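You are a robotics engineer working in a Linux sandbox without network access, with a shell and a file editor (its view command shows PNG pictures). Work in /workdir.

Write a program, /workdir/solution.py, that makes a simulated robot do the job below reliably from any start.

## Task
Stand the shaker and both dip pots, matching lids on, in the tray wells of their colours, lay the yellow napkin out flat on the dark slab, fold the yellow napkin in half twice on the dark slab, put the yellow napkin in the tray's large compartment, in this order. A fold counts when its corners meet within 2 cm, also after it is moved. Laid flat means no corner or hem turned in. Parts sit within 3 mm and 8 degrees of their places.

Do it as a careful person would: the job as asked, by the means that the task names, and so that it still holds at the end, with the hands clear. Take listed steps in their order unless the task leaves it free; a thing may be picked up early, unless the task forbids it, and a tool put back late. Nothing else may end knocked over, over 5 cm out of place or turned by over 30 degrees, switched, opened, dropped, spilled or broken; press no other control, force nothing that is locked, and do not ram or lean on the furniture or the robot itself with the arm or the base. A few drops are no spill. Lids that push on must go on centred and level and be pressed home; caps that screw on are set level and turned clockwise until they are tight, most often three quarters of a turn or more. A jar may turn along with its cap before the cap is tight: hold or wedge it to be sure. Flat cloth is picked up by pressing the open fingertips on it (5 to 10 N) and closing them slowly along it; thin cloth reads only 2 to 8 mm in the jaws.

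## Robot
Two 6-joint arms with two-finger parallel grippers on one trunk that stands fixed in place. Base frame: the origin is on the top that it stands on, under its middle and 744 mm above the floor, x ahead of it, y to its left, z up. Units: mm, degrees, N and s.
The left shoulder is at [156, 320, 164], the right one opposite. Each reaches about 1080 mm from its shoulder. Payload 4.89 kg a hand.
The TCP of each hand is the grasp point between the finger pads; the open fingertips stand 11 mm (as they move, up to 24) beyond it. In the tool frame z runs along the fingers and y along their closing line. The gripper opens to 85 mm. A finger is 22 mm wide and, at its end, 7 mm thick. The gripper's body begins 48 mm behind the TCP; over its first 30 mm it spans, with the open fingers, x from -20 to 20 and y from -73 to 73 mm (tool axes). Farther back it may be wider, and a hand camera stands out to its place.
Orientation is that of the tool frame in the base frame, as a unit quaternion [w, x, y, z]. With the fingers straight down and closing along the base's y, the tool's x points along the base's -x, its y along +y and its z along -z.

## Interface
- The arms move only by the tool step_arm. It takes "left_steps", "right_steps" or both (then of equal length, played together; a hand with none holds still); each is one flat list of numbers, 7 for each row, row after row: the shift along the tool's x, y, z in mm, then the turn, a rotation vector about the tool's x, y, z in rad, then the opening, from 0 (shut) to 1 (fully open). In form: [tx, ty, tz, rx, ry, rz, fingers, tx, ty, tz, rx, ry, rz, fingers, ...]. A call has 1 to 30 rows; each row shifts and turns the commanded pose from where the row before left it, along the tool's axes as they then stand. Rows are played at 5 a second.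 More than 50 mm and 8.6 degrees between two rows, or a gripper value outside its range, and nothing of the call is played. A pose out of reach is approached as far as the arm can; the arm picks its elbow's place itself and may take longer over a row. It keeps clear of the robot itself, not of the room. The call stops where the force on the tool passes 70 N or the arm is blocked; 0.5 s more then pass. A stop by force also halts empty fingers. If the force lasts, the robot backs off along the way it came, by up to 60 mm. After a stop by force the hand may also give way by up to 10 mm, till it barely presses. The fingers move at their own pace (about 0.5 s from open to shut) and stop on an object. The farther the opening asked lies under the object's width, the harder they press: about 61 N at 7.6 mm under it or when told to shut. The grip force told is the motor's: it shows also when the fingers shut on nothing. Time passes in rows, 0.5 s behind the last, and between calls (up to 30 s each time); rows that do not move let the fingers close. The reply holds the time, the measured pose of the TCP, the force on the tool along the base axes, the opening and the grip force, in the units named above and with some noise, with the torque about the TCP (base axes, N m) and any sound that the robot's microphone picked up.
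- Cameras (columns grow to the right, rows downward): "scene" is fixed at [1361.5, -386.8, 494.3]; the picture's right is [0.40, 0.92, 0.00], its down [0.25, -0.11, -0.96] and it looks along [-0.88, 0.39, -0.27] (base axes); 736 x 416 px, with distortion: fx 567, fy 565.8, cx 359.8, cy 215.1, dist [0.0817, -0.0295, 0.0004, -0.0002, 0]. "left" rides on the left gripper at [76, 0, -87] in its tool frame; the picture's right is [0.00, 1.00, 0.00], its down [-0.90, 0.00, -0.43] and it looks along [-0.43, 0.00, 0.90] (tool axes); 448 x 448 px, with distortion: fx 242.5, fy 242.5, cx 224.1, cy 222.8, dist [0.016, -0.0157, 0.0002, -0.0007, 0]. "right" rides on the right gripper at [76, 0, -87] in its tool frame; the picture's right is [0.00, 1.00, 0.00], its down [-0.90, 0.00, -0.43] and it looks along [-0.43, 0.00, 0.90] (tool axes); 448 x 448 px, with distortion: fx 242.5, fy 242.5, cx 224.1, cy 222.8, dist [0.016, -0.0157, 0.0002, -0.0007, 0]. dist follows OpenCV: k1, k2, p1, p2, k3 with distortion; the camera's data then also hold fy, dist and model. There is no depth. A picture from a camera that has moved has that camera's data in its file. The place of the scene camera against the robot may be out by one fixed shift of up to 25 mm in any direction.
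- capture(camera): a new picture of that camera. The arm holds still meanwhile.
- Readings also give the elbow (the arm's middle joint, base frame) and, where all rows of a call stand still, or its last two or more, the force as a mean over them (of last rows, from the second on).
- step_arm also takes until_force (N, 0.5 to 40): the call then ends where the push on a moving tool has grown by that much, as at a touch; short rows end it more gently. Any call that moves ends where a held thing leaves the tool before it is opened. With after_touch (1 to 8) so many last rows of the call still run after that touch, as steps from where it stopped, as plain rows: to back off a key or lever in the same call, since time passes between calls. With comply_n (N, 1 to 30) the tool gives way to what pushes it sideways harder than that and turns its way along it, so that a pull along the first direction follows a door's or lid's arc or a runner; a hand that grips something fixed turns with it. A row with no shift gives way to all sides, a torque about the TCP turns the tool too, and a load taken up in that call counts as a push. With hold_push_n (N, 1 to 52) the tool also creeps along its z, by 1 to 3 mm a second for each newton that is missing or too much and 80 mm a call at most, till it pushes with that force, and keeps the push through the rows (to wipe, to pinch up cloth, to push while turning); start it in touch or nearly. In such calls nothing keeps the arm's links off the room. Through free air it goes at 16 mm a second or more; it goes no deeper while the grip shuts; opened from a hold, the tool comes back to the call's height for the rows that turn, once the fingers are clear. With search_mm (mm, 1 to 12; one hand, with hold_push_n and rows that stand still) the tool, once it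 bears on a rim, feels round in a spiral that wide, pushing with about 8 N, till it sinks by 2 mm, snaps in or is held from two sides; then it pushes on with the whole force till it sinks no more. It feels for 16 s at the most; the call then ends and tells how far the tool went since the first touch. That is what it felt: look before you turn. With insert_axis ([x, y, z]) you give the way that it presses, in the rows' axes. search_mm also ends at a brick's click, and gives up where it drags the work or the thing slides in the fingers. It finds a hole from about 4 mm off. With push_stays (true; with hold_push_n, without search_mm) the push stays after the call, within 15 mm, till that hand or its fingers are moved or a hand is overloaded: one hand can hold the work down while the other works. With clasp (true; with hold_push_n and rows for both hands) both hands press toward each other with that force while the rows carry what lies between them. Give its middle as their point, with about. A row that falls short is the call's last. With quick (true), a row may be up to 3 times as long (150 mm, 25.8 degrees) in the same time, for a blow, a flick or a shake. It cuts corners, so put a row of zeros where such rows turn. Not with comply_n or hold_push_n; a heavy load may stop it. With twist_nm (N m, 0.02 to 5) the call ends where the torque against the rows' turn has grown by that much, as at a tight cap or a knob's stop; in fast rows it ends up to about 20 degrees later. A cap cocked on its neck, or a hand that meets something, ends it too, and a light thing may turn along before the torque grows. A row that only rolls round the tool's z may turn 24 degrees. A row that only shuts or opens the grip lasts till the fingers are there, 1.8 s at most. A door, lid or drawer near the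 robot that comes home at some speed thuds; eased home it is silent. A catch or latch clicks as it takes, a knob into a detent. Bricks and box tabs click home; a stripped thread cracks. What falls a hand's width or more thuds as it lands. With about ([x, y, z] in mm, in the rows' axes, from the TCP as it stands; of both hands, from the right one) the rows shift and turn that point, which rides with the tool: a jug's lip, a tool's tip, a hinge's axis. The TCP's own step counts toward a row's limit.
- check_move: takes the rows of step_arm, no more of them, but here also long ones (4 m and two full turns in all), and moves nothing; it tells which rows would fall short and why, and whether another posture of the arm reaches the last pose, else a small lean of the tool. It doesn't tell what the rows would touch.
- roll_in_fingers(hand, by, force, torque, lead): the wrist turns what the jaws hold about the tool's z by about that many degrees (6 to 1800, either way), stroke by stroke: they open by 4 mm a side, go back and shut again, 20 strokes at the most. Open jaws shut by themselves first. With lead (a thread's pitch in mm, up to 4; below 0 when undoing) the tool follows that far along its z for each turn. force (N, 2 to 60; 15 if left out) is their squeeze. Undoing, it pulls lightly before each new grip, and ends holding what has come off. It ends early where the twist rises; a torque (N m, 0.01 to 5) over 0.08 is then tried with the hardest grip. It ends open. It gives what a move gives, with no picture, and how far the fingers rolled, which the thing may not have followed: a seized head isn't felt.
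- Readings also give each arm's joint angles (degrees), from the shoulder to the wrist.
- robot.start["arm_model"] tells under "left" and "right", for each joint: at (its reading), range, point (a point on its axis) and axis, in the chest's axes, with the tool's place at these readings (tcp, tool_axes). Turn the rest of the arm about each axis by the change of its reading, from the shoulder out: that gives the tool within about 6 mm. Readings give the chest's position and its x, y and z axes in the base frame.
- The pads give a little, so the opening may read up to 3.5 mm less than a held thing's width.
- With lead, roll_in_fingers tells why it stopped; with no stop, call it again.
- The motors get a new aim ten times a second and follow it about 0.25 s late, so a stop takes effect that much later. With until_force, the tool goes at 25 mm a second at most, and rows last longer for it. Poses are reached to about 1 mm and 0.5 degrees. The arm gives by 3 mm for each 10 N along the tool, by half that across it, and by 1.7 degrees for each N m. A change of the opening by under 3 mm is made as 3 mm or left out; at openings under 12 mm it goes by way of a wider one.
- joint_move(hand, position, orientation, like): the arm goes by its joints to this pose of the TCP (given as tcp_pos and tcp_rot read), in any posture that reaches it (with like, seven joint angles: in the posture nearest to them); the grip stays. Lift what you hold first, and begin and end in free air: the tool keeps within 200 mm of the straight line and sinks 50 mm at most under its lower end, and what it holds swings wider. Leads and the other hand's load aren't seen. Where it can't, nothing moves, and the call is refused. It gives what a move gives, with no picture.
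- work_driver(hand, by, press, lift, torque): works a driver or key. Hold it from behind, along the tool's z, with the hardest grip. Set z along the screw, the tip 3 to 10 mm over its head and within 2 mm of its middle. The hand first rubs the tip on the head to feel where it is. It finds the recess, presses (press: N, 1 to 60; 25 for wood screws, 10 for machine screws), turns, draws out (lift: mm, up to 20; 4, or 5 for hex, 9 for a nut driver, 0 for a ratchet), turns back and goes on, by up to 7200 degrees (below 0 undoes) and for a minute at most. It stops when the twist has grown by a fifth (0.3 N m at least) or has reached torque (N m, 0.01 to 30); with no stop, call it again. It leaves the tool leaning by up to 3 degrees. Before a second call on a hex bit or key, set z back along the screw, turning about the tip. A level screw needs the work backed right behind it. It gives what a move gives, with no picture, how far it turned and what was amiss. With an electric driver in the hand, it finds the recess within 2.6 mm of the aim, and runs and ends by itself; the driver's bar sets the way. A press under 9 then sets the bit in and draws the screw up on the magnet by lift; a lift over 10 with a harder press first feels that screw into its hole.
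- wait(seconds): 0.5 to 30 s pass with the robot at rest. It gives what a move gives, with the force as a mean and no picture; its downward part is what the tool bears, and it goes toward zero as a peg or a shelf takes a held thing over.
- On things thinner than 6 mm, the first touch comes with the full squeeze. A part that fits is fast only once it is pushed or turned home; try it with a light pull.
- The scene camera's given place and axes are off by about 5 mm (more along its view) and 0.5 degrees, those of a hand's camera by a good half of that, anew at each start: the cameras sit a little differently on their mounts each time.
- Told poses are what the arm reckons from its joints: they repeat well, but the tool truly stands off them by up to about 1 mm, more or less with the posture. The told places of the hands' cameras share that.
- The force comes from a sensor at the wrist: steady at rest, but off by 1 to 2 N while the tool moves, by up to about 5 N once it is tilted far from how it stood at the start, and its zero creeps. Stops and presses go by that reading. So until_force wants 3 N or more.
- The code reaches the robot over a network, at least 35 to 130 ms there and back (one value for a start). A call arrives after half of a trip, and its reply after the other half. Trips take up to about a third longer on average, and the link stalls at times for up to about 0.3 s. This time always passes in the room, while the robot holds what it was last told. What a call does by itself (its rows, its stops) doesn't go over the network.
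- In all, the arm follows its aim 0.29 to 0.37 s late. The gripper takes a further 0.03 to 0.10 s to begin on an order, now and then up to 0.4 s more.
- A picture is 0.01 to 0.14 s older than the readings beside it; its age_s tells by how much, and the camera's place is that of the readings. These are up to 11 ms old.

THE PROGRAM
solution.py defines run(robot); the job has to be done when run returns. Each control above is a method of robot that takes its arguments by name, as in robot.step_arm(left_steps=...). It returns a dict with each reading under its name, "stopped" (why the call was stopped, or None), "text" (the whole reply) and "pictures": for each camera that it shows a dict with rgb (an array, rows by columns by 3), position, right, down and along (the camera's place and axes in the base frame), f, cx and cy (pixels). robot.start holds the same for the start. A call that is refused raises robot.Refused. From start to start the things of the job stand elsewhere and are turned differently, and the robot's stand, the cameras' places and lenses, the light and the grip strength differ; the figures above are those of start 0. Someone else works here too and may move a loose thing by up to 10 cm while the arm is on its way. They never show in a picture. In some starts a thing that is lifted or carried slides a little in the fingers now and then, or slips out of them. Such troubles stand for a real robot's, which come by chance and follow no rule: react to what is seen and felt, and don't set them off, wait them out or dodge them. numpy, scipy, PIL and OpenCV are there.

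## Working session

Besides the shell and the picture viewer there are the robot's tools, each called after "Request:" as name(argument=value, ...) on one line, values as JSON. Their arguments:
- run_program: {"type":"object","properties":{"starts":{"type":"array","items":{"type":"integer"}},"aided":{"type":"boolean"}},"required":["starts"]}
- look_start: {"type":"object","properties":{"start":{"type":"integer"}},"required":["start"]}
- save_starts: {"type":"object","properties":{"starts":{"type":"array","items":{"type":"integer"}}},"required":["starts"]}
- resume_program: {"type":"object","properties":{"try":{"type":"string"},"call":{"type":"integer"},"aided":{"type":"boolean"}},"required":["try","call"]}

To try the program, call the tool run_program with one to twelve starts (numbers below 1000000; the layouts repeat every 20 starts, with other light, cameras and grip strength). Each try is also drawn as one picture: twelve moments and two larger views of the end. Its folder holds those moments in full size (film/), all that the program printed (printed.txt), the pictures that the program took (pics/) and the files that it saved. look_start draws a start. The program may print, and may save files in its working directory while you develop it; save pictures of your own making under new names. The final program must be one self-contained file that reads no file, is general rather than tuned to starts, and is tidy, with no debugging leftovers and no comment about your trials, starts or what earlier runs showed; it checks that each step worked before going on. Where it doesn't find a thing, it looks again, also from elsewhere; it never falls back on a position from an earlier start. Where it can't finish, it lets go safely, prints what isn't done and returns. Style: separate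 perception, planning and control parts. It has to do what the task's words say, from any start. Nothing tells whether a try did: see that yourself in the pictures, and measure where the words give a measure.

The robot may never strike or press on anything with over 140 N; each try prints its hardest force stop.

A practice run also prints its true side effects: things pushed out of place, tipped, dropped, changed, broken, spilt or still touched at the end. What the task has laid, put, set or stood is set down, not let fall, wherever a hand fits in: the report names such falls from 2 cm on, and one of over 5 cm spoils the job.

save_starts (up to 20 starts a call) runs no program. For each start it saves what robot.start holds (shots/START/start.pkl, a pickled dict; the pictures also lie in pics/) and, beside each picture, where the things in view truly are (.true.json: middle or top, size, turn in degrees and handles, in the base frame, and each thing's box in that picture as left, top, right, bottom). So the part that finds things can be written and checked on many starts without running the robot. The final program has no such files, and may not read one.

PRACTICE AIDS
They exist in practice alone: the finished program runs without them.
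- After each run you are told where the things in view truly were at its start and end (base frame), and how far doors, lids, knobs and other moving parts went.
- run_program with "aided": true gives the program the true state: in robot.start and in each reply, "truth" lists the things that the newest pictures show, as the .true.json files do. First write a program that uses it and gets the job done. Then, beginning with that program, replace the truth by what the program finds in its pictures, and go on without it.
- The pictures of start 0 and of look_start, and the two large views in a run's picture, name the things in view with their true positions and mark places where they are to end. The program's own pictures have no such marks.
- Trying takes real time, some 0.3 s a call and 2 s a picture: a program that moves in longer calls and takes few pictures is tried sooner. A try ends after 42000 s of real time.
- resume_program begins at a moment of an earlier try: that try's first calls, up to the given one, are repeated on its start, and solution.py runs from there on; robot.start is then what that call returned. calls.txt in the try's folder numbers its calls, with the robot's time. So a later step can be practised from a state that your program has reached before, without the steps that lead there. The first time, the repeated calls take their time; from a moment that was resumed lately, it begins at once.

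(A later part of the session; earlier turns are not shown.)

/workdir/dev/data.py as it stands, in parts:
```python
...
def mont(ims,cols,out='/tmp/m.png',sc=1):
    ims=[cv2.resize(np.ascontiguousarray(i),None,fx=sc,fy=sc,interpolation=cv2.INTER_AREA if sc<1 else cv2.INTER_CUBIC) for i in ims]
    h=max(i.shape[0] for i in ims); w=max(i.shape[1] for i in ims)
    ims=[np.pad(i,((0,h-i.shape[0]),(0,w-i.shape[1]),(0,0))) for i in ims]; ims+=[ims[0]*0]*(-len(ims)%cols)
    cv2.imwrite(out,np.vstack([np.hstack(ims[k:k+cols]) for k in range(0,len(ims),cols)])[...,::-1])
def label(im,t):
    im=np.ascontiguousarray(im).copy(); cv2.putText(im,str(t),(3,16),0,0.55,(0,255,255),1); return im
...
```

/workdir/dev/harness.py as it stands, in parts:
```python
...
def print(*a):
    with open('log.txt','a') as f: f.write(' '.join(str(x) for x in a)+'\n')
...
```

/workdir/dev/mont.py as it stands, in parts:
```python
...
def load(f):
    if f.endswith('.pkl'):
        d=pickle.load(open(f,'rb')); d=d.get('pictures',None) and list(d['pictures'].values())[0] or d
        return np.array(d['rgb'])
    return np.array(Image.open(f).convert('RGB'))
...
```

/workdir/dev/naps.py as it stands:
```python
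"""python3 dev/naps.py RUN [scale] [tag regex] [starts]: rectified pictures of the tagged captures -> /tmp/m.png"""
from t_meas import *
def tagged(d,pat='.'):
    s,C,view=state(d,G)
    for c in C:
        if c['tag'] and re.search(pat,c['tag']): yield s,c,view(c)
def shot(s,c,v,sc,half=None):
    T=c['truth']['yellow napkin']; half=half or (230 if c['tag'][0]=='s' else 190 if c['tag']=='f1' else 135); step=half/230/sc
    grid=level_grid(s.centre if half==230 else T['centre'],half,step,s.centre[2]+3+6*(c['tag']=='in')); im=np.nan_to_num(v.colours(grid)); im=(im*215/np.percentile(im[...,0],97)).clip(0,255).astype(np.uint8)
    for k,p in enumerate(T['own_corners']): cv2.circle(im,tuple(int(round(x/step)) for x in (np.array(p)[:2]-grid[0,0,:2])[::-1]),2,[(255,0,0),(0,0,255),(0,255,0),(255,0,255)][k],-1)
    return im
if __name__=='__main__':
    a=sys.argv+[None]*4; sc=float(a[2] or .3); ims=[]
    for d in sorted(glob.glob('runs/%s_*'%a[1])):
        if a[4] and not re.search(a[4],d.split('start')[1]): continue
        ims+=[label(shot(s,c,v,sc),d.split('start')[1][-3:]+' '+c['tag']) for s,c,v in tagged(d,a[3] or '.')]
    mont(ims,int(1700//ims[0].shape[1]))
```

Request:
run_program(starts=[345,349,354,358,359,365,369,374,378,379], aided=true)

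```text
start 345: the program ran to its end; ended at 944 s after 519 calls; force stops 0; side effects: none; picture: runs/023_start345/film.png
truly, at the start (base frame, mm): bamboo tasting tray middle [463.0, 421.0, 4.0], turned 165.0 degrees; salsa pot middle [7.0, -131.0, 16.0], turned -96.0 degrees; salsa pot lid middle [219.0, -428.0, 8.0], turned 159.0 degrees; guacamole pot middle [333.0, -335.0, 16.0], turned -44.0 degrees; guacamole pot lid middle [149.0, -209.0, 8.0], turned 102.0 degrees; pepper shaker middle [407.0, -252.0, 25.0], turned 47.0 degrees; yellow napkin middle [297.0, 36.0, -1.0], its own corners [[315.0, 137.0, -5.0], [452.0, 169.0, -6.0], [372.0, 81.0, -4.0], [227.0, -129.0, -5.0]], 43% lying open; dark slab top [318.0, 6.0, -6.0], turned -100.0 degrees; tray's large compartment top [475.0, 466.0, 0.0], turned 165.0 degrees
truly, at the end (base frame, mm): bamboo tasting tray middle [463.0, 421.0, 4.0], turned 165.0 degrees; salsa pot middle [7.0, -131.0, 16.0], turned -96.0 degrees; salsa pot lid middle [219.0, -428.0, 8.0], turned 159.0 degrees; guacamole pot middle [333.0, -335.0, 16.0], turned -44.0 degrees; guacamole pot lid middle [149.0, -209.0, 8.0], turned 102.0 degrees; pepper shaker middle [407.0, -252.0, 25.0], turned 47.0 degrees; yellow napkin middle [326.0, 3.0, -4.0], its own corners [[520.0, 115.0, -6.0], [448.0, -183.0, 4.0], [141.0, -117.0, 2.0], [212.0, 192.0, -6.0]], 95% lying open; dark slab top [318.0, 6.0, -6.0], turned -100.0 degrees; tray's large compartment top [475.0, 466.0, 0.0], turned 165.0 degrees

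start 349: the program ran to its end; ended at 912 s after 502 calls; force stops 0; side effects: none; picture: runs/023_start349/film.png
truly, at the start (base frame, mm): bamboo tasting tray middle [323.0, 432.0, 1.0], turned -102.0 degrees; salsa pot middle [409.0, -265.0, 12.0], turned -143.0 degrees; salsa pot lid middle [322.0, -407.0, 4.0], turned 134.0 degrees; guacamole pot middle [431.0, -389.0, 12.0], turned 157.0 degrees; guacamole pot lid middle [156.0, -314.0, 4.0], turned 41.0 degrees; pepper shaker middle [313.0, -288.0, 21.0], turned 127.0 degrees; yellow napkin middle [323.0, 13.0, -4.0], its own corners [[328.0, 116.0, -9.0], [461.0, 163.0, -9.0], [391.0, 68.0, -7.0], [277.0, -161.0, -8.0]], 43% lying open; dark slab top [313.0, 25.0, -10.0], turned -96.0 degrees; tray's large compartment top [278.0, 441.0, -3.0], turned -102.0 degrees
truly, at the end (base frame, mm): bamboo tasting tray middle [323.0, 432.0, 1.0], turned -102.0 degrees; salsa pot middle [409.0, -265.0, 12.0], turned -143.0 degrees; salsa pot lid middle [322.0, -407.0, 4.0], turned 134.0 degrees; guacamole pot middle [431.0, -389.0, 12.0], turned 157.0 degrees; guacamole pot lid middle [156.0, -314.0, 4.0], turned 41.0 degrees; pepper shaker middle [313.0, -288.0, 21.0], turned 127.0 degrees; yellow napkin middle [339.0, -1.0, -7.0], its own corners [[176.0, -143.0, -9.0], [420.0, -141.0, -9.0], [512.0, 149.0, -9.0], [205.0, 146.0, -6.0]], 88% lying open; dark slab top [313.0, 25.0, -10.0], turned -96.0 degrees; tray's large compartment top [278.0, 441.0, -3.0], turned -102.0 degrees

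start 354: the program ran to its end; ended at 923 s after 499 calls; force stops 1, the hardest at 85 N; side effects: none; picture: runs/023_start354/film.png
truly, at the start (base frame, mm): bamboo tasting tray middle [341.0, 461.0, 9.0], turned -35.0 degrees; salsa pot middle [297.0, -421.0, 19.0], turned -149.0 degrees; salsa pot lid middle [479.0, -225.0, 12.0], turned 147.0 degrees; guacamole pot middle [411.0, -441.0, 19.0], turned 160.0 degrees; guacamole pot lid middle [418.0, -335.0, 12.0], turned -110.0 degrees; pepper shaker middle [95.0, -279.0, 27.0], turned -41.0 degrees; yellow napkin middle [295.0, 32.0, 5.0], its own corners [[286.0, 133.0, 1.0], [412.0, 199.0, 0.0], [356.0, 94.0, 2.0], [270.0, -146.0, 1.0]], 44% lying open; dark slab top [331.0, 31.0, -1.0], turned -96.0 degrees; tray's large compartment top [316.0, 428.0, 5.0], turned -35.0 degrees
truly, at the end (base frame, mm): bamboo tasting tray middle [341.0, 461.0, 9.0], turned -35.0 degrees; salsa pot middle [297.0, -421.0, 19.0], turned -149.0 degrees; salsa pot lid middle [479.0, -225.0, 12.0], turned 147.0 degrees; guacamole pot middle [411.0, -441.0, 19.0], turned 160.0 degrees; guacamole pot lid middle [418.0, -335.0, 12.0], turned -110.0 degrees; pepper shaker middle [95.0, -279.0, 27.0], turned -41.0 degrees; yellow napkin middle [314.0, 21.0, 1.0], its own corners [[429.0, -163.0, 0.0], [468.0, 134.0, 0.0], [201.0, 191.0, 0.0], [148.0, -101.0, 12.0]], 85% lying open; dark slab top [331.0, 31.0, -1.0], turned -96.0 degrees; tray's large compartment top [316.0, 428.0, 5.0], turned -35.0 degrees

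start 358: the program ran to its end; ended at 958 s after 536 calls; force stops 2, the hardest at 82 N; side effects: none; picture: runs/023_start358/film.png
truly, at the start (base frame, mm): bamboo tasting tray middle [356.0, 391.0, 1.0], turned 94.0 degrees; salsa pot middle [228.0, -448.0, 11.0], turned 121.0 degrees; salsa pot lid middle [183.0, -323.0, 4.0], turned 97.0 degrees; guacamole pot middle [460.0, -287.0, 11.0], turned 51.0 degrees; guacamole pot lid middle [235.0, -241.0, 4.0], turned 2.0 degrees; pepper shaker middle [342.0, -363.0, 20.0], turned -177.0 degrees; yellow napkin middle [294.0, 39.0, -4.0], its own corners [[299.0, 141.0, -8.0], [431.0, 189.0, -9.0], [362.0, 92.0, -7.0], [245.0, -135.0, -8.0]], 43% lying open; dark slab top [318.0, 12.0, -9.0], turned -93.0 degrees; tray's large compartment top [400.0, 395.0, -3.0], turned 94.0 degrees
truly, at the end (base frame, mm): bamboo tasting tray middle [356.0, 391.0, 1.0], turned 94.0 degrees; salsa pot middle [228.0, -448.0, 11.0], turned 121.0 degrees; salsa pot lid middle [183.0, -323.0, 4.0], turned 97.0 degrees; guacamole pot middle [460.0, -287.0, 11.0], turned 51.0 degrees; guacamole pot lid middle [235.0, -241.0, 4.0], turned 2.0 degrees; pepper shaker middle [342.0, -363.0, 20.0], turned -177.0 degrees; yellow napkin middle [343.0, 78.0, -6.0], its own corners [[507.0, -8.0, -9.0], [465.0, 114.0, -5.0], [198.0, 36.0, -8.0], [198.0, 19.0, -7.0]], 55% lying open; dark slab top [318.0, 12.0, -9.0], turned -93.0 degrees; tray's large compartment top [400.0, 395.0, -3.0], turned 94.0 degrees
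  return np.nanmean(a, axis, out=out, keepdims=keepdims)

start 359: the program ran to its end; ended at 905 s after 499 calls; force stops 3, the hardest at 89 N; side effects: none; picture: runs/023_start359/film.png
truly, at the start (base frame, mm): bamboo tasting tray middle [315.0, 385.0, 0.0], turned 7.0 degrees; salsa pot middle [20.0, -229.0, 10.0], turned -87.0 degrees; salsa pot lid middle [188.0, -298.0, 3.0], turned -177.0 degrees; guacamole pot middle [429.0, -447.0, 10.0], turned -31.0 degrees; guacamole pot lid middle [265.0, -375.0, 3.0], turned 15.0 degrees; pepper shaker middle [335.0, -255.0, 19.0], turned 108.0 degrees; yellow napkin middle [292.0, 9.0, -4.0], its own corners [[291.0, 112.0, -8.0], [421.0, 166.0, -9.0], [357.0, 67.0, -7.0], [250.0, -173.0, -8.0]], 43% lying open; dark slab top [306.0, -3.0, -10.0], turned -96.0 degrees; tray's large compartment top [321.0, 343.0, -4.0], turned 7.0 degrees
truly, at the end (base frame, mm): bamboo tasting tray middle [315.0, 385.0, 0.0], turned 7.0 degrees; salsa pot middle [20.0, -229.0, 10.0], turned -87.0 degrees; salsa pot lid middle [188.0, -298.0, 3.0], turned -177.0 degrees; guacamole pot middle [429.0, -447.0, 10.0], turned -31.0 degrees; guacamole pot lid middle [265.0, -375.0, 3.0], turned 15.0 degrees; pepper shaker middle [335.0, -255.0, 19.0], turned 108.0 degrees; yellow napkin middle [326.0, -25.0, -8.0], its own corners [[157.0, -181.0, -9.0], [465.0, -177.0, -9.0], [492.0, 118.0, -4.0], [176.0, 141.0, -9.0]], 96% lying open; dark slab top [306.0, -3.0, -10.0], turned -96.0 degrees; tray's large compartment top [321.0, 343.0, -4.0], turned 7.0 degrees

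start 365: the program ran to its end; ended at 914 s after 518 calls; force stops 0; side effects: none; picture: runs/023_start365/film.png
truly, at the start (base frame, mm): bamboo tasting tray middle [463.0, 421.0, 4.0], turned 165.0 degrees; salsa pot middle [7.0, -131.0, 16.0], turned -96.0 degrees; salsa pot lid middle [219.0, -428.0, 8.0], turned 159.0 degrees; guacamole pot middle [333.0, -335.0, 16.0], turned -44.0 degrees; guacamole pot lid middle [149.0, -209.0, 8.0], turned 102.0 degrees; pepper shaker middle [407.0, -252.0, 25.0], turned 47.0 degrees; yellow napkin middle [297.0, 36.0, -1.0], its own corners [[315.0, 137.0, -5.0], [452.0, 169.0, -6.0], [372.0, 81.0, -4.0], [227.0, -129.0, -5.0]], 43% lying open; dark slab top [318.0, 6.0, -6.0], turned -100.0 degrees; tray's large compartment top [475.0, 466.0, 0.0], turned 165.0 degrees
truly, at the end (base frame, mm): bamboo tasting tray middle [463.0, 421.0, 4.0], turned 165.0 degrees; salsa pot middle [7.0, -131.0, 16.0], turned -96.0 degrees; salsa pot lid middle [219.0, -428.0, 8.0], turned 159.0 degrees; guacamole pot middle [333.0, -335.0, 16.0], turned -44.0 degrees; guacamole pot lid middle [149.0, -209.0, 8.0], turned 102.0 degrees; pepper shaker middle [407.0, -252.0, 25.0], turned 47.0 degrees; yellow napkin middle [351.0, -13.0, -3.0], its own corners [[414.0, -188.0, -1.0], [489.0, 96.0, -6.0], [238.0, 172.0, -6.0], [199.0, -132.0, -6.0]], 80% lying open; dark slab top [318.0, 6.0, -6.0], turned -100.0 degrees; tray's large compartment top [475.0, 466.0, 0.0], turned 165.0 degrees

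start 369: the program ran to its end; ended at 938 s after 530 calls; force stops 0; side effects: none; picture: runs/023_start369/film.png
truly, at the start (base frame, mm): bamboo tasting tray middle [323.0, 432.0, 1.0], turned -102.0 degrees; salsa pot middle [409.0, -265.0, 12.0], turned -143.0 degrees; salsa pot lid middle [322.0, -407.0, 4.0], turned 134.0 degrees; guacamole pot middle [431.0, -389.0, 12.0], turned 157.0 degrees; guacamole pot lid middle [156.0, -314.0, 4.0], turned 41.0 degrees; pepper shaker middle [313.0, -288.0, 21.0], turned 127.0 degrees; yellow napkin middle [323.0, 13.0, -4.0], its own corners [[328.0, 116.0, -9.0], [461.0, 163.0, -9.0], [391.0, 68.0, -7.0], [277.0, -161.0, -8.0]], 43% lying open; dark slab top [313.0, 25.0, -10.0], turned -96.0 degrees; tray's large compartment top [278.0, 441.0, -3.0], turned -102.0 degrees
truly, at the end (base frame, mm): bamboo tasting tray middle [323.0, 432.0, 1.0], turned -102.0 degrees; salsa pot middle [409.0, -265.0, 12.0], turned -143.0 degrees; salsa pot lid middle [322.0, -407.0, 4.0], turned 134.0 degrees; guacamole pot middle [431.0, -389.0, 12.0], turned 157.0 degrees; guacamole pot lid middle [156.0, -314.0, 4.0], turned 41.0 degrees; pepper shaker middle [313.0, -288.0, 21.0], turned 127.0 degrees; yellow napkin middle [348.0, 29.0, -8.0], its own corners [[405.0, -141.0, -9.0], [501.0, 170.0, -9.0], [220.0, 204.0, 2.0], [204.0, -95.0, -9.0]], 87% lying open; dark slab top [313.0, 25.0, -10.0], turned -96.0 degrees; tray's large compartment top [278.0, 441.0, -3.0], turned -102.0 degrees

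start 374: the program ran to its end; ended at 943 s after 541 calls; force stops 0; side effects: none; picture: runs/023_start374/film.png
truly, at the start (base frame, mm): bamboo tasting tray middle [340.0, 462.0, 9.0], turned -35.0 degrees; salsa pot middle [297.0, -421.0, 19.0], turned -149.0 degrees; salsa pot lid middle [479.0, -225.0, 12.0], turned 147.0 degrees; guacamole pot middle [411.0, -441.0, 19.0], turned 160.0 degrees; guacamole pot lid middle [418.0, -335.0, 12.0], turned -110.0 degrees; pepper shaker middle [95.0, -279.0, 27.0], turned -41.0 degrees; yellow napkin middle [295.0, 32.0, 5.0], its own corners [[286.0, 133.0, 1.0], [412.0, 200.0, 0.0], [356.0, 94.0, 2.0], [270.0, -146.0, 1.0]], 44% lying open; dark slab top [331.0, 31.0, -1.0], turned -96.0 degrees; tray's large compartment top [316.0, 428.0, 5.0], turned -35.0 degrees
truly, at the end (base frame, mm): bamboo tasting tray middle [340.0, 462.0, 9.0], turned -35.0 degrees; salsa pot middle [297.0, -421.0, 19.0], turned -149.0 degrees; salsa pot lid middle [479.0, -225.0, 12.0], turned 147.0 degrees; guacamole pot middle [411.0, -441.0, 19.0], turned 160.0 degrees; guacamole pot lid middle [418.0, -335.0, 12.0], turned -110.0 degrees; pepper shaker middle [95.0, -279.0, 27.0], turned -41.0 degrees; yellow napkin middle [403.0, 6.0, 4.0], its own corners [[541.0, -69.0, 0.0], [439.0, 163.0, 0.0], [279.0, 166.0, 1.0], [298.0, -149.0, 0.0]], 69% lying open; dark slab top [331.0, 31.0, -1.0], turned -96.0 degrees; tray's large compartment top [316.0, 428.0, 5.0], turned -35.0 degrees

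start 378: the program ran to its end; ended at 942 s after 509 calls; force stops 1, the hardest at 87 N; side effects: none; picture: runs/023_start378/film.png
truly, at the start (base frame, mm): bamboo tasting tray middle [356.0, 391.0, 1.0], turned 94.0 degrees; salsa pot middle [229.0, -448.0, 11.0], turned 121.0 degrees; salsa pot lid middle [183.0, -323.0, 4.0], turned 97.0 degrees; guacamole pot middle [460.0, -287.0, 11.0], turned 51.0 degrees; guacamole pot lid middle [235.0, -241.0, 4.0], turned 2.0 degrees; pepper shaker middle [342.0, -363.0, 20.0], turned -177.0 degrees; yellow napkin middle [294.0, 39.0, -4.0], its own corners [[299.0, 141.0, -8.0], [431.0, 189.0, -9.0], [362.0, 92.0, -7.0], [245.0, -135.0, -8.0]], 43% lying open; dark slab top [318.0, 12.0, -9.0], turned -93.0 degrees; tray's large compartment top [400.0, 395.0, -3.0], turned 94.0 degrees
truly, at the end (base frame, mm): bamboo tasting tray middle [356.0, 391.0, 1.0], turned 94.0 degrees; salsa pot middle [229.0, -448.0, 11.0], turned 121.0 degrees; salsa pot lid middle [183.0, -323.0, 4.0], turned 97.0 degrees; guacamole pot middle [460.0, -287.0, 11.0], turned 51.0 degrees; guacamole pot lid middle [235.0, -241.0, 4.0], turned 2.0 degrees; pepper shaker middle [342.0, -363.0, 20.0], turned -177.0 degrees; yellow napkin middle [348.0, -4.0, -7.0], its own corners [[405.0, -155.0, -9.0], [447.0, 163.0, -9.0], [189.0, 143.0, -4.0], [208.0, -172.0, -8.0]], 81% lying open; dark slab top [318.0, 12.0, -9.0], turned -93.0 degrees; tray's large compartment top [400.0, 395.0, -3.0], turned 94.0 degrees

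start 379: the program ran to its end; ended at 0 s after 0 calls; force stops 0; side effects: none; picture: runs/023_start379/film.png
truly, at the start (base frame, mm): bamboo tasting tray middle [315.0, 385.0, 0.0], turned 7.0 degrees; salsa pot middle [20.0, -229.0, 10.0], turned -87.0 degrees; salsa pot lid middle [188.0, -298.0, 3.0], turned -177.0 degrees; guacamole pot middle [429.0, -447.0, 10.0], turned -31.0 degrees; guacamole pot lid middle [265.0, -375.0, 3.0], turned 15.0 degrees; pepper shaker middle [335.0, -255.0, 19.0], turned 108.0 degrees; yellow napkin middle [292.0, 9.0, -4.0], its own corners [[291.0, 112.0, -8.0], [421.0, 166.0, -9.0], [357.0, 67.0, -7.0], [250.0, -173.0, -8.0]], 43% lying open; tray's large compartment top [321.0, 343.0, -4.0], turned 7.0 degrees
truly, at the end (base frame, mm): bamboo tasting tray middle [315.0, 385.0, 0.0], turned 7.0 degrees; salsa pot middle [20.0, -229.0, 10.0], turned -87.0 degrees; salsa pot lid middle [188.0, -298.0, 3.0], turned -177.0 degrees; guacamole pot middle [429.0, -447.0, 10.0], turned -31.0 degrees; guacamole pot lid middle [265.0, -375.0, 3.0], turned 15.0 degrees; pepper shaker middle [335.0, -255.0, 19.0], turned 108.0 degrees; yellow napkin middle [292.0, 9.0, -4.0], its own corners [[291.0, 112.0, -8.0], [421.0, 166.0, -9.0], [357.0, 67.0, -7.0], [250.0, -173.0, -8.0]], 43% lying open; tray's large compartment top [321.0, 343.0, -4.0], turned 7.0 degrees
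EXC                     ~~~~~~~~~^^^^^^^^^^^^^
  File "solution.py", line 1631, in true_site
    sl=T['dark slab']; S=np.array(sl['top'],float); site=Site(); site.level=S[2]; site.slab=Square(S,sl['yaw']+90,210); n=site.slab.axes()[:,1]; site.wall=(n,n@S+636)
       ~^^^^^^^^^^^^^
KeyError: 'dark slab'
```

```bash
cd /workdir && grep -h -B2 "TROUBLE" runs/023_*/log.txt | cut -c1-230 | head -16; cat > /tmp/r.py <<'EOF'
import json,glob,numpy as np,collections
R=[dict(json.loads(l),d=f[-13:-10]) for f in sorted(glob.glob('runs/023_*/rec.jsonl')) for l in open(f)]
for g in sorted({r['g'] for r in R}):
    X=[r for r in R if r['g']==g]; ok=[r for r in X if 'hang' in r]
    print(g,'n',len(X),'held',len(ok),'W',np.round(np.percentile([r['W'] for r in X],[10,30,50,90]),1),'lost',sum(min(r['W2'])<.6 for r in ok),*(['hang',np.median([r['hang'] for r in ok],(0,1)).round(),np.std([r['hang'] for r in ok],(0,1)).round(),'down',np.median([r['down'] for r in ok],(0,1)).round(),np.std([r['down'] for r in ok],(0,1)).round(),'taut',np.median([r['taut'] for r in ok]).round()] if ok else []))
    print('   ',*['%s:%s'%(e,','.join('%d'%round(r['open']*100) for r in ok if r['e']==e)) for e in('E0','E1','E2','E3','E4')])
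EOF
python3 /tmp/r.py; cat > dev/wrists.py <<'EOF'
"""wrists.py RUN regex per cols"""
from data import *
import collections
g=collections.defaultdict(list)
for d in sorted(glob.glob('runs/%s_*'%sys.argv[1])):
    for m in re.finditer(r'^tag (\d+) (.*)$',open(d+'/log.txt').read(),re.M):
        if re.fullmatch(sys.argv[2],m[2]): g[m[2]].append((d,int(m[1])))
n=int(sys.argv[3]); ims=[]
for k in sorted(g):
    sel=g[k][::max(1,len(g[k])//n)][:n]
    for d,i in sel:
        im=pickle.load(open(d+'/cap%03d.pk'%i,'rb'))['pic']['rgb'][165:355,129:319].astype(float); ims.append(label((255*(im/np.percentile(im,99.5))**.7).clip(0,255).astype(np.uint8),k[1:]+' '+d[-3:]))
    ims+=[ims[0]*0]*(n-len(sel))
mont(ims,int(sys.argv[4]))
EOF
python3 dev/wrists.py 023 'wG.x?' 4 8
```

```text
  #166 t280.6 step R [203.2, -20.1, 422.5] F[0.6, -0.7, 0.2] w33.9 g0  
  #167 cap023 right
TROUBLE the napkin isn't to be seen
G0 n 4 held 4 W [1.8 2.  2.1 2.3] lost 0 hang [  5.  13. -23.] [ 7.  9. 22.] down [-6. 10. -7.] [25. 12.  2.] taut 7.0
    E0: E1:94 E2:89 E3: E4:77,75
G1 n 4 held 4 W [1.5 1.5 1.6 2.1] lost 0 hang [0. 8. 1.] [0. 6. 5.] down [0. 8. 1.] [1. 6. 5.] taut 3.0
    E0:91 E1: E2:94 E3:90 E4:93
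G2 n 6 held 2 W [0.  0.  0.  1.5] lost 0 hang [0. 6. 5.] [ 5.  6. 11.] down [0. 5. 5.] [5. 6. 7.] taut 4.0
    E0: E1:81 E2: E3:96 E4:
G3 n 6 held 1 W [0.  0.  0.6 1.5] lost 0 hang [-0. 11. -1.] [0. 1. 0.] down [ 1. 10. -1.] [1. 1. 0.] taut 1.0
    E0: E1: E2: E3: E4:96
G4 n 6 held 1 W [0.  0.  1.6 2.1] lost 0 hang [  8.   6. -18.] [15.  1.  8.] down [ 5. -1. -6.] [16. 12.  0.] taut -7.0
    E0:94 E1: E2: E3: E4:
G5 n 5 held 5 W [1.5 1.5 1.5 2.1] lost 0 hang [-0.  1.  2.] [1. 2. 5.] down [0. 0. 2.] [2. 1. 5.] taut 11.0
    E0:97 E1:93,88 E2: E3:95 E4:94
G6 n 5 held 2 W [0.  0.  1.  1.9] lost 1 hang [25. 13. 11.] [  9. 131.   9.] down [13. 14.  3.] [  4. 130.  12.] taut 3.0
    E0: E1: E2:83 E3: E4:38
```

View /tmp/m.png

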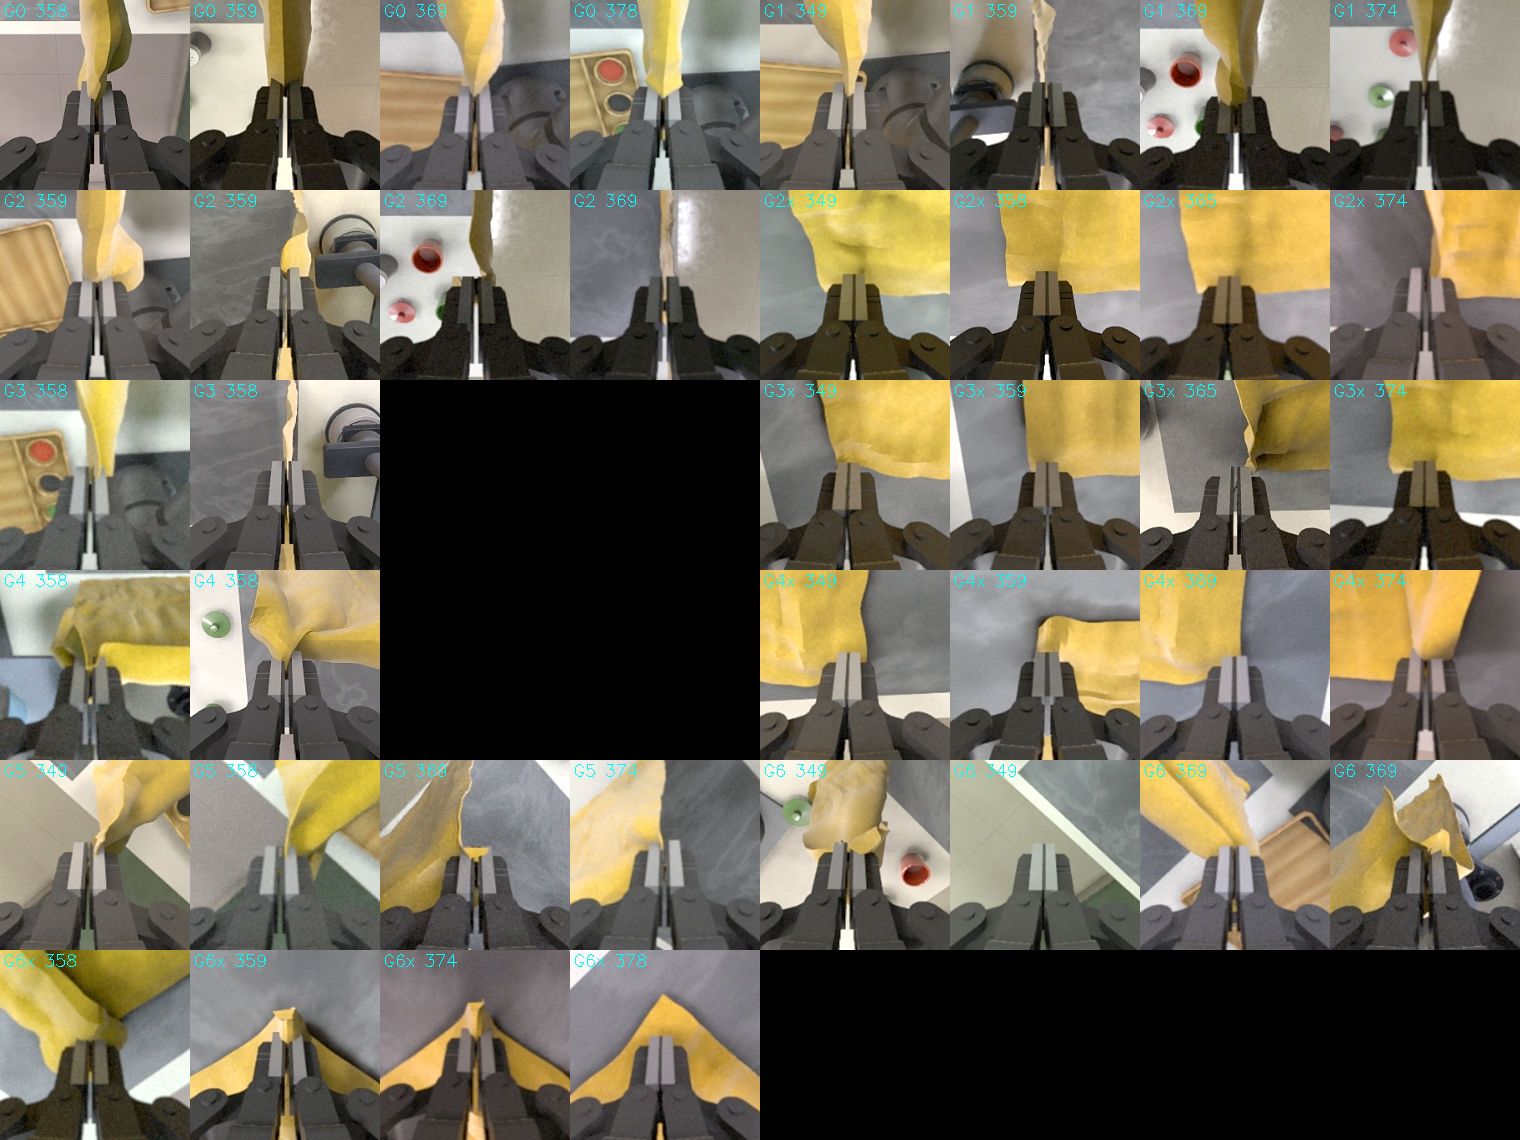

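```bash
cd /workdir && grep -h -B2 -E "passed|over 70|overload|limit" runs/023_*/log.txt | cut -c1-260 | head -8; grep -h "stopped" runs/023_*/log.txt | sed -E 's/.*stopped/stopped/; s/[0-9.]+/N/g' | cut -c1-90 | sort | uniq -c; cat > /tmp/r.py <<'EOF'
import json,glob,numpy as np,collections
R=[dict(json.loads(l),d=f[-13:-10]) for f in sorted(glob.glob('runs/023_*/rec.jsonl')) for l in open(f)]
for r in sorted(R,key=lambda r:(r['g'],r['e'])):
    if r['g'] in('G1','G5','G2','G3') and 'end' in r:
        e=np.array(r['end']); y=np.radians(e[3]); A=np.array([[np.cos(y),-np.sin(y),0],[np.sin(y),np.cos(y),0],[0,0,1]]); C=(np.array(r['C1'])-e[:3])@A; h=e[4]+r['taut']-3
        print(r['g'],r['e'],r['d'],r['open'],r['top'],r['W'],r['sides'],np.round(r['down']).astype(int).tolist(),'after',[(C[r['a' if s<0 else 'b']]*[1,s,1]-[0,h,0]).round().astype(int).tolist() for s in r['sides']])
EOF
python3 /tmp/r.py; python3 dev/naps.py 023 0.25 '^s' '345|365|374' 2>&1 | tail -3
```

```text
  #376 t712.0 step L [218.5, 160.4, 25.3] F[0.8, 0.3, 1.3] w2.4 g5 R [491.3, 133.2, 25.1] F[-1.9, 0.0, 2.6] w2.4 g4  
  #377 t713.3 step L [218.3, 160.6, 25.4] F[3.3, -1.7, 4.5] w2.4 g5 R [491.3, 133.2, 25.0] F[-0.8, -0.8, 2.9] w2.4 g4  
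  #378 t715.1 step L [219.3, 159.8, 25.8] F[1.3, 0.1, 2.0] w2.4 g5 R [491.4, 133.0, 25.2] F[-0.7, 0.2, 1.6] w2.4 g4 stopped in row 3 (left hand): the force on the tool passed its limit at 85 N (the readings are from after the  
--
  #231 t397.9 step L [191.4, 136.3, 16.2] F[1.3, -1.0, -0.1] w2.4 g8 R [482.0, 120.6, 16.3] F[-0.9, -0.6, 3.8] w2.0 g30  
  #232 t399.2 step L [191.3, 136.5, 16.1] F[0.9, -0.1, 0.5] w2.4 g9 R [482.1, 120.6, 16.2] F[-0.5, -1.3, 4.1] w2.0 g30  
  #233 t401.0 step L [191.7, 135.4, 16.4] F[1.0, -0.6, -0.3] w2.4 g8 R [481.9, 120.7, 16.5] F[-0.6, 0.1, 1.1] w2.0 g31 stopped in row 3 (left hand): the force on the tool passed its limit at 82 N (the readings are from after the  
--
     57 stopped in row N (left hand): the force on the tool changed by as much as was asked; the c
      5 stopped in row N (left hand): the force on the tool passed its limit at N N (the readings 
      4 stopped in row N (left hand): the held thing left the tool; the commanded pose is now the 
     64 stopped in row N (right hand): the force on the tool changed by as much as was asked; the 
      2 stopped in row N (right hand): the force on the tool passed its limit at N N (the readings
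      2 stopped in row N (right hand): the held thing left the tool; the commanded pose is now the
G1 E0 369 0.91 14.0 [2.1, 2.1] [1, -1] [[0, -2, 0], [0, -4, 13]] after [[13, -3, -3], [35, 14, 9]]
G1 E2 359 0.94 15.0 [1.9, 1.5] [1, -1] [[1, 9, 2], [0, 6, -1]] after [[23, 8, 4], [11, 5, -3]]
G1 E3 374 0.9 15.0 [1.5, 1.5] [1, -1] [[0, 10, 0], [0, 13, 10]] after [[-1, 11, -3], [36, 5, -3]]
G1 E4 349 0.93 14.0 [1.6, 1.6] [1, -1] [[1, 6, 0], [0, 13, 1]] after [[25, 10, -3], [24, 12, -2]]
G2 E1 369 0.81 12.0 [1.5, 1.5] [1, -1] [[11, -1, -1], [0, 1, 12]] after [[70, 8, 7], [46, 5, -1]]
G2 E3 359 0.96 12.0 [1.5, 1.5] [1, -1] [[0, 10, 11], [0, 12, -2]] after [[16, 7, 8], [24, 12, -3]]
G3 E4 358 0.96 15.0 [1.5, 1.5] [1, -1] [[0, 11, -1], [1, 10, -1]] after [[16, 16, -4], [25, 11, -4]]
G5 E0 374 0.97 13.0 [1.5, 2.1] [1, -1] [[2, -2, -1], [0, 0, -1]] after [[27, 18, 1], [27, 18, -3]]
G5 E1 358 0.93 16.0 [1.5, 1.5] [1, -1] [[1, -1, 0], [1, -1, 0]] after [[49, 25, -5], [55, 13, -5]]
G5 E1 369 0.88 15.0 [2.1, 1.5] [1, -1] [[1, -1, 8], [0, 0, -1]] after [[66, 3, 2], [44, 16, 10]]
G5 E3 349 0.95 12.0 [1.6, 2.0] [1, -1] [[-3, 3, 12], [-1, 1, 8]] after [[30, 11, 3], [12, 19, 3]]
G5 E4 378 0.94 10.0 [1.5, 1.1] [1, -1] [[-4, 1, 7], [-3, 2, 3]] after [[13, 14, 2], [14, 12, 5]]
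```

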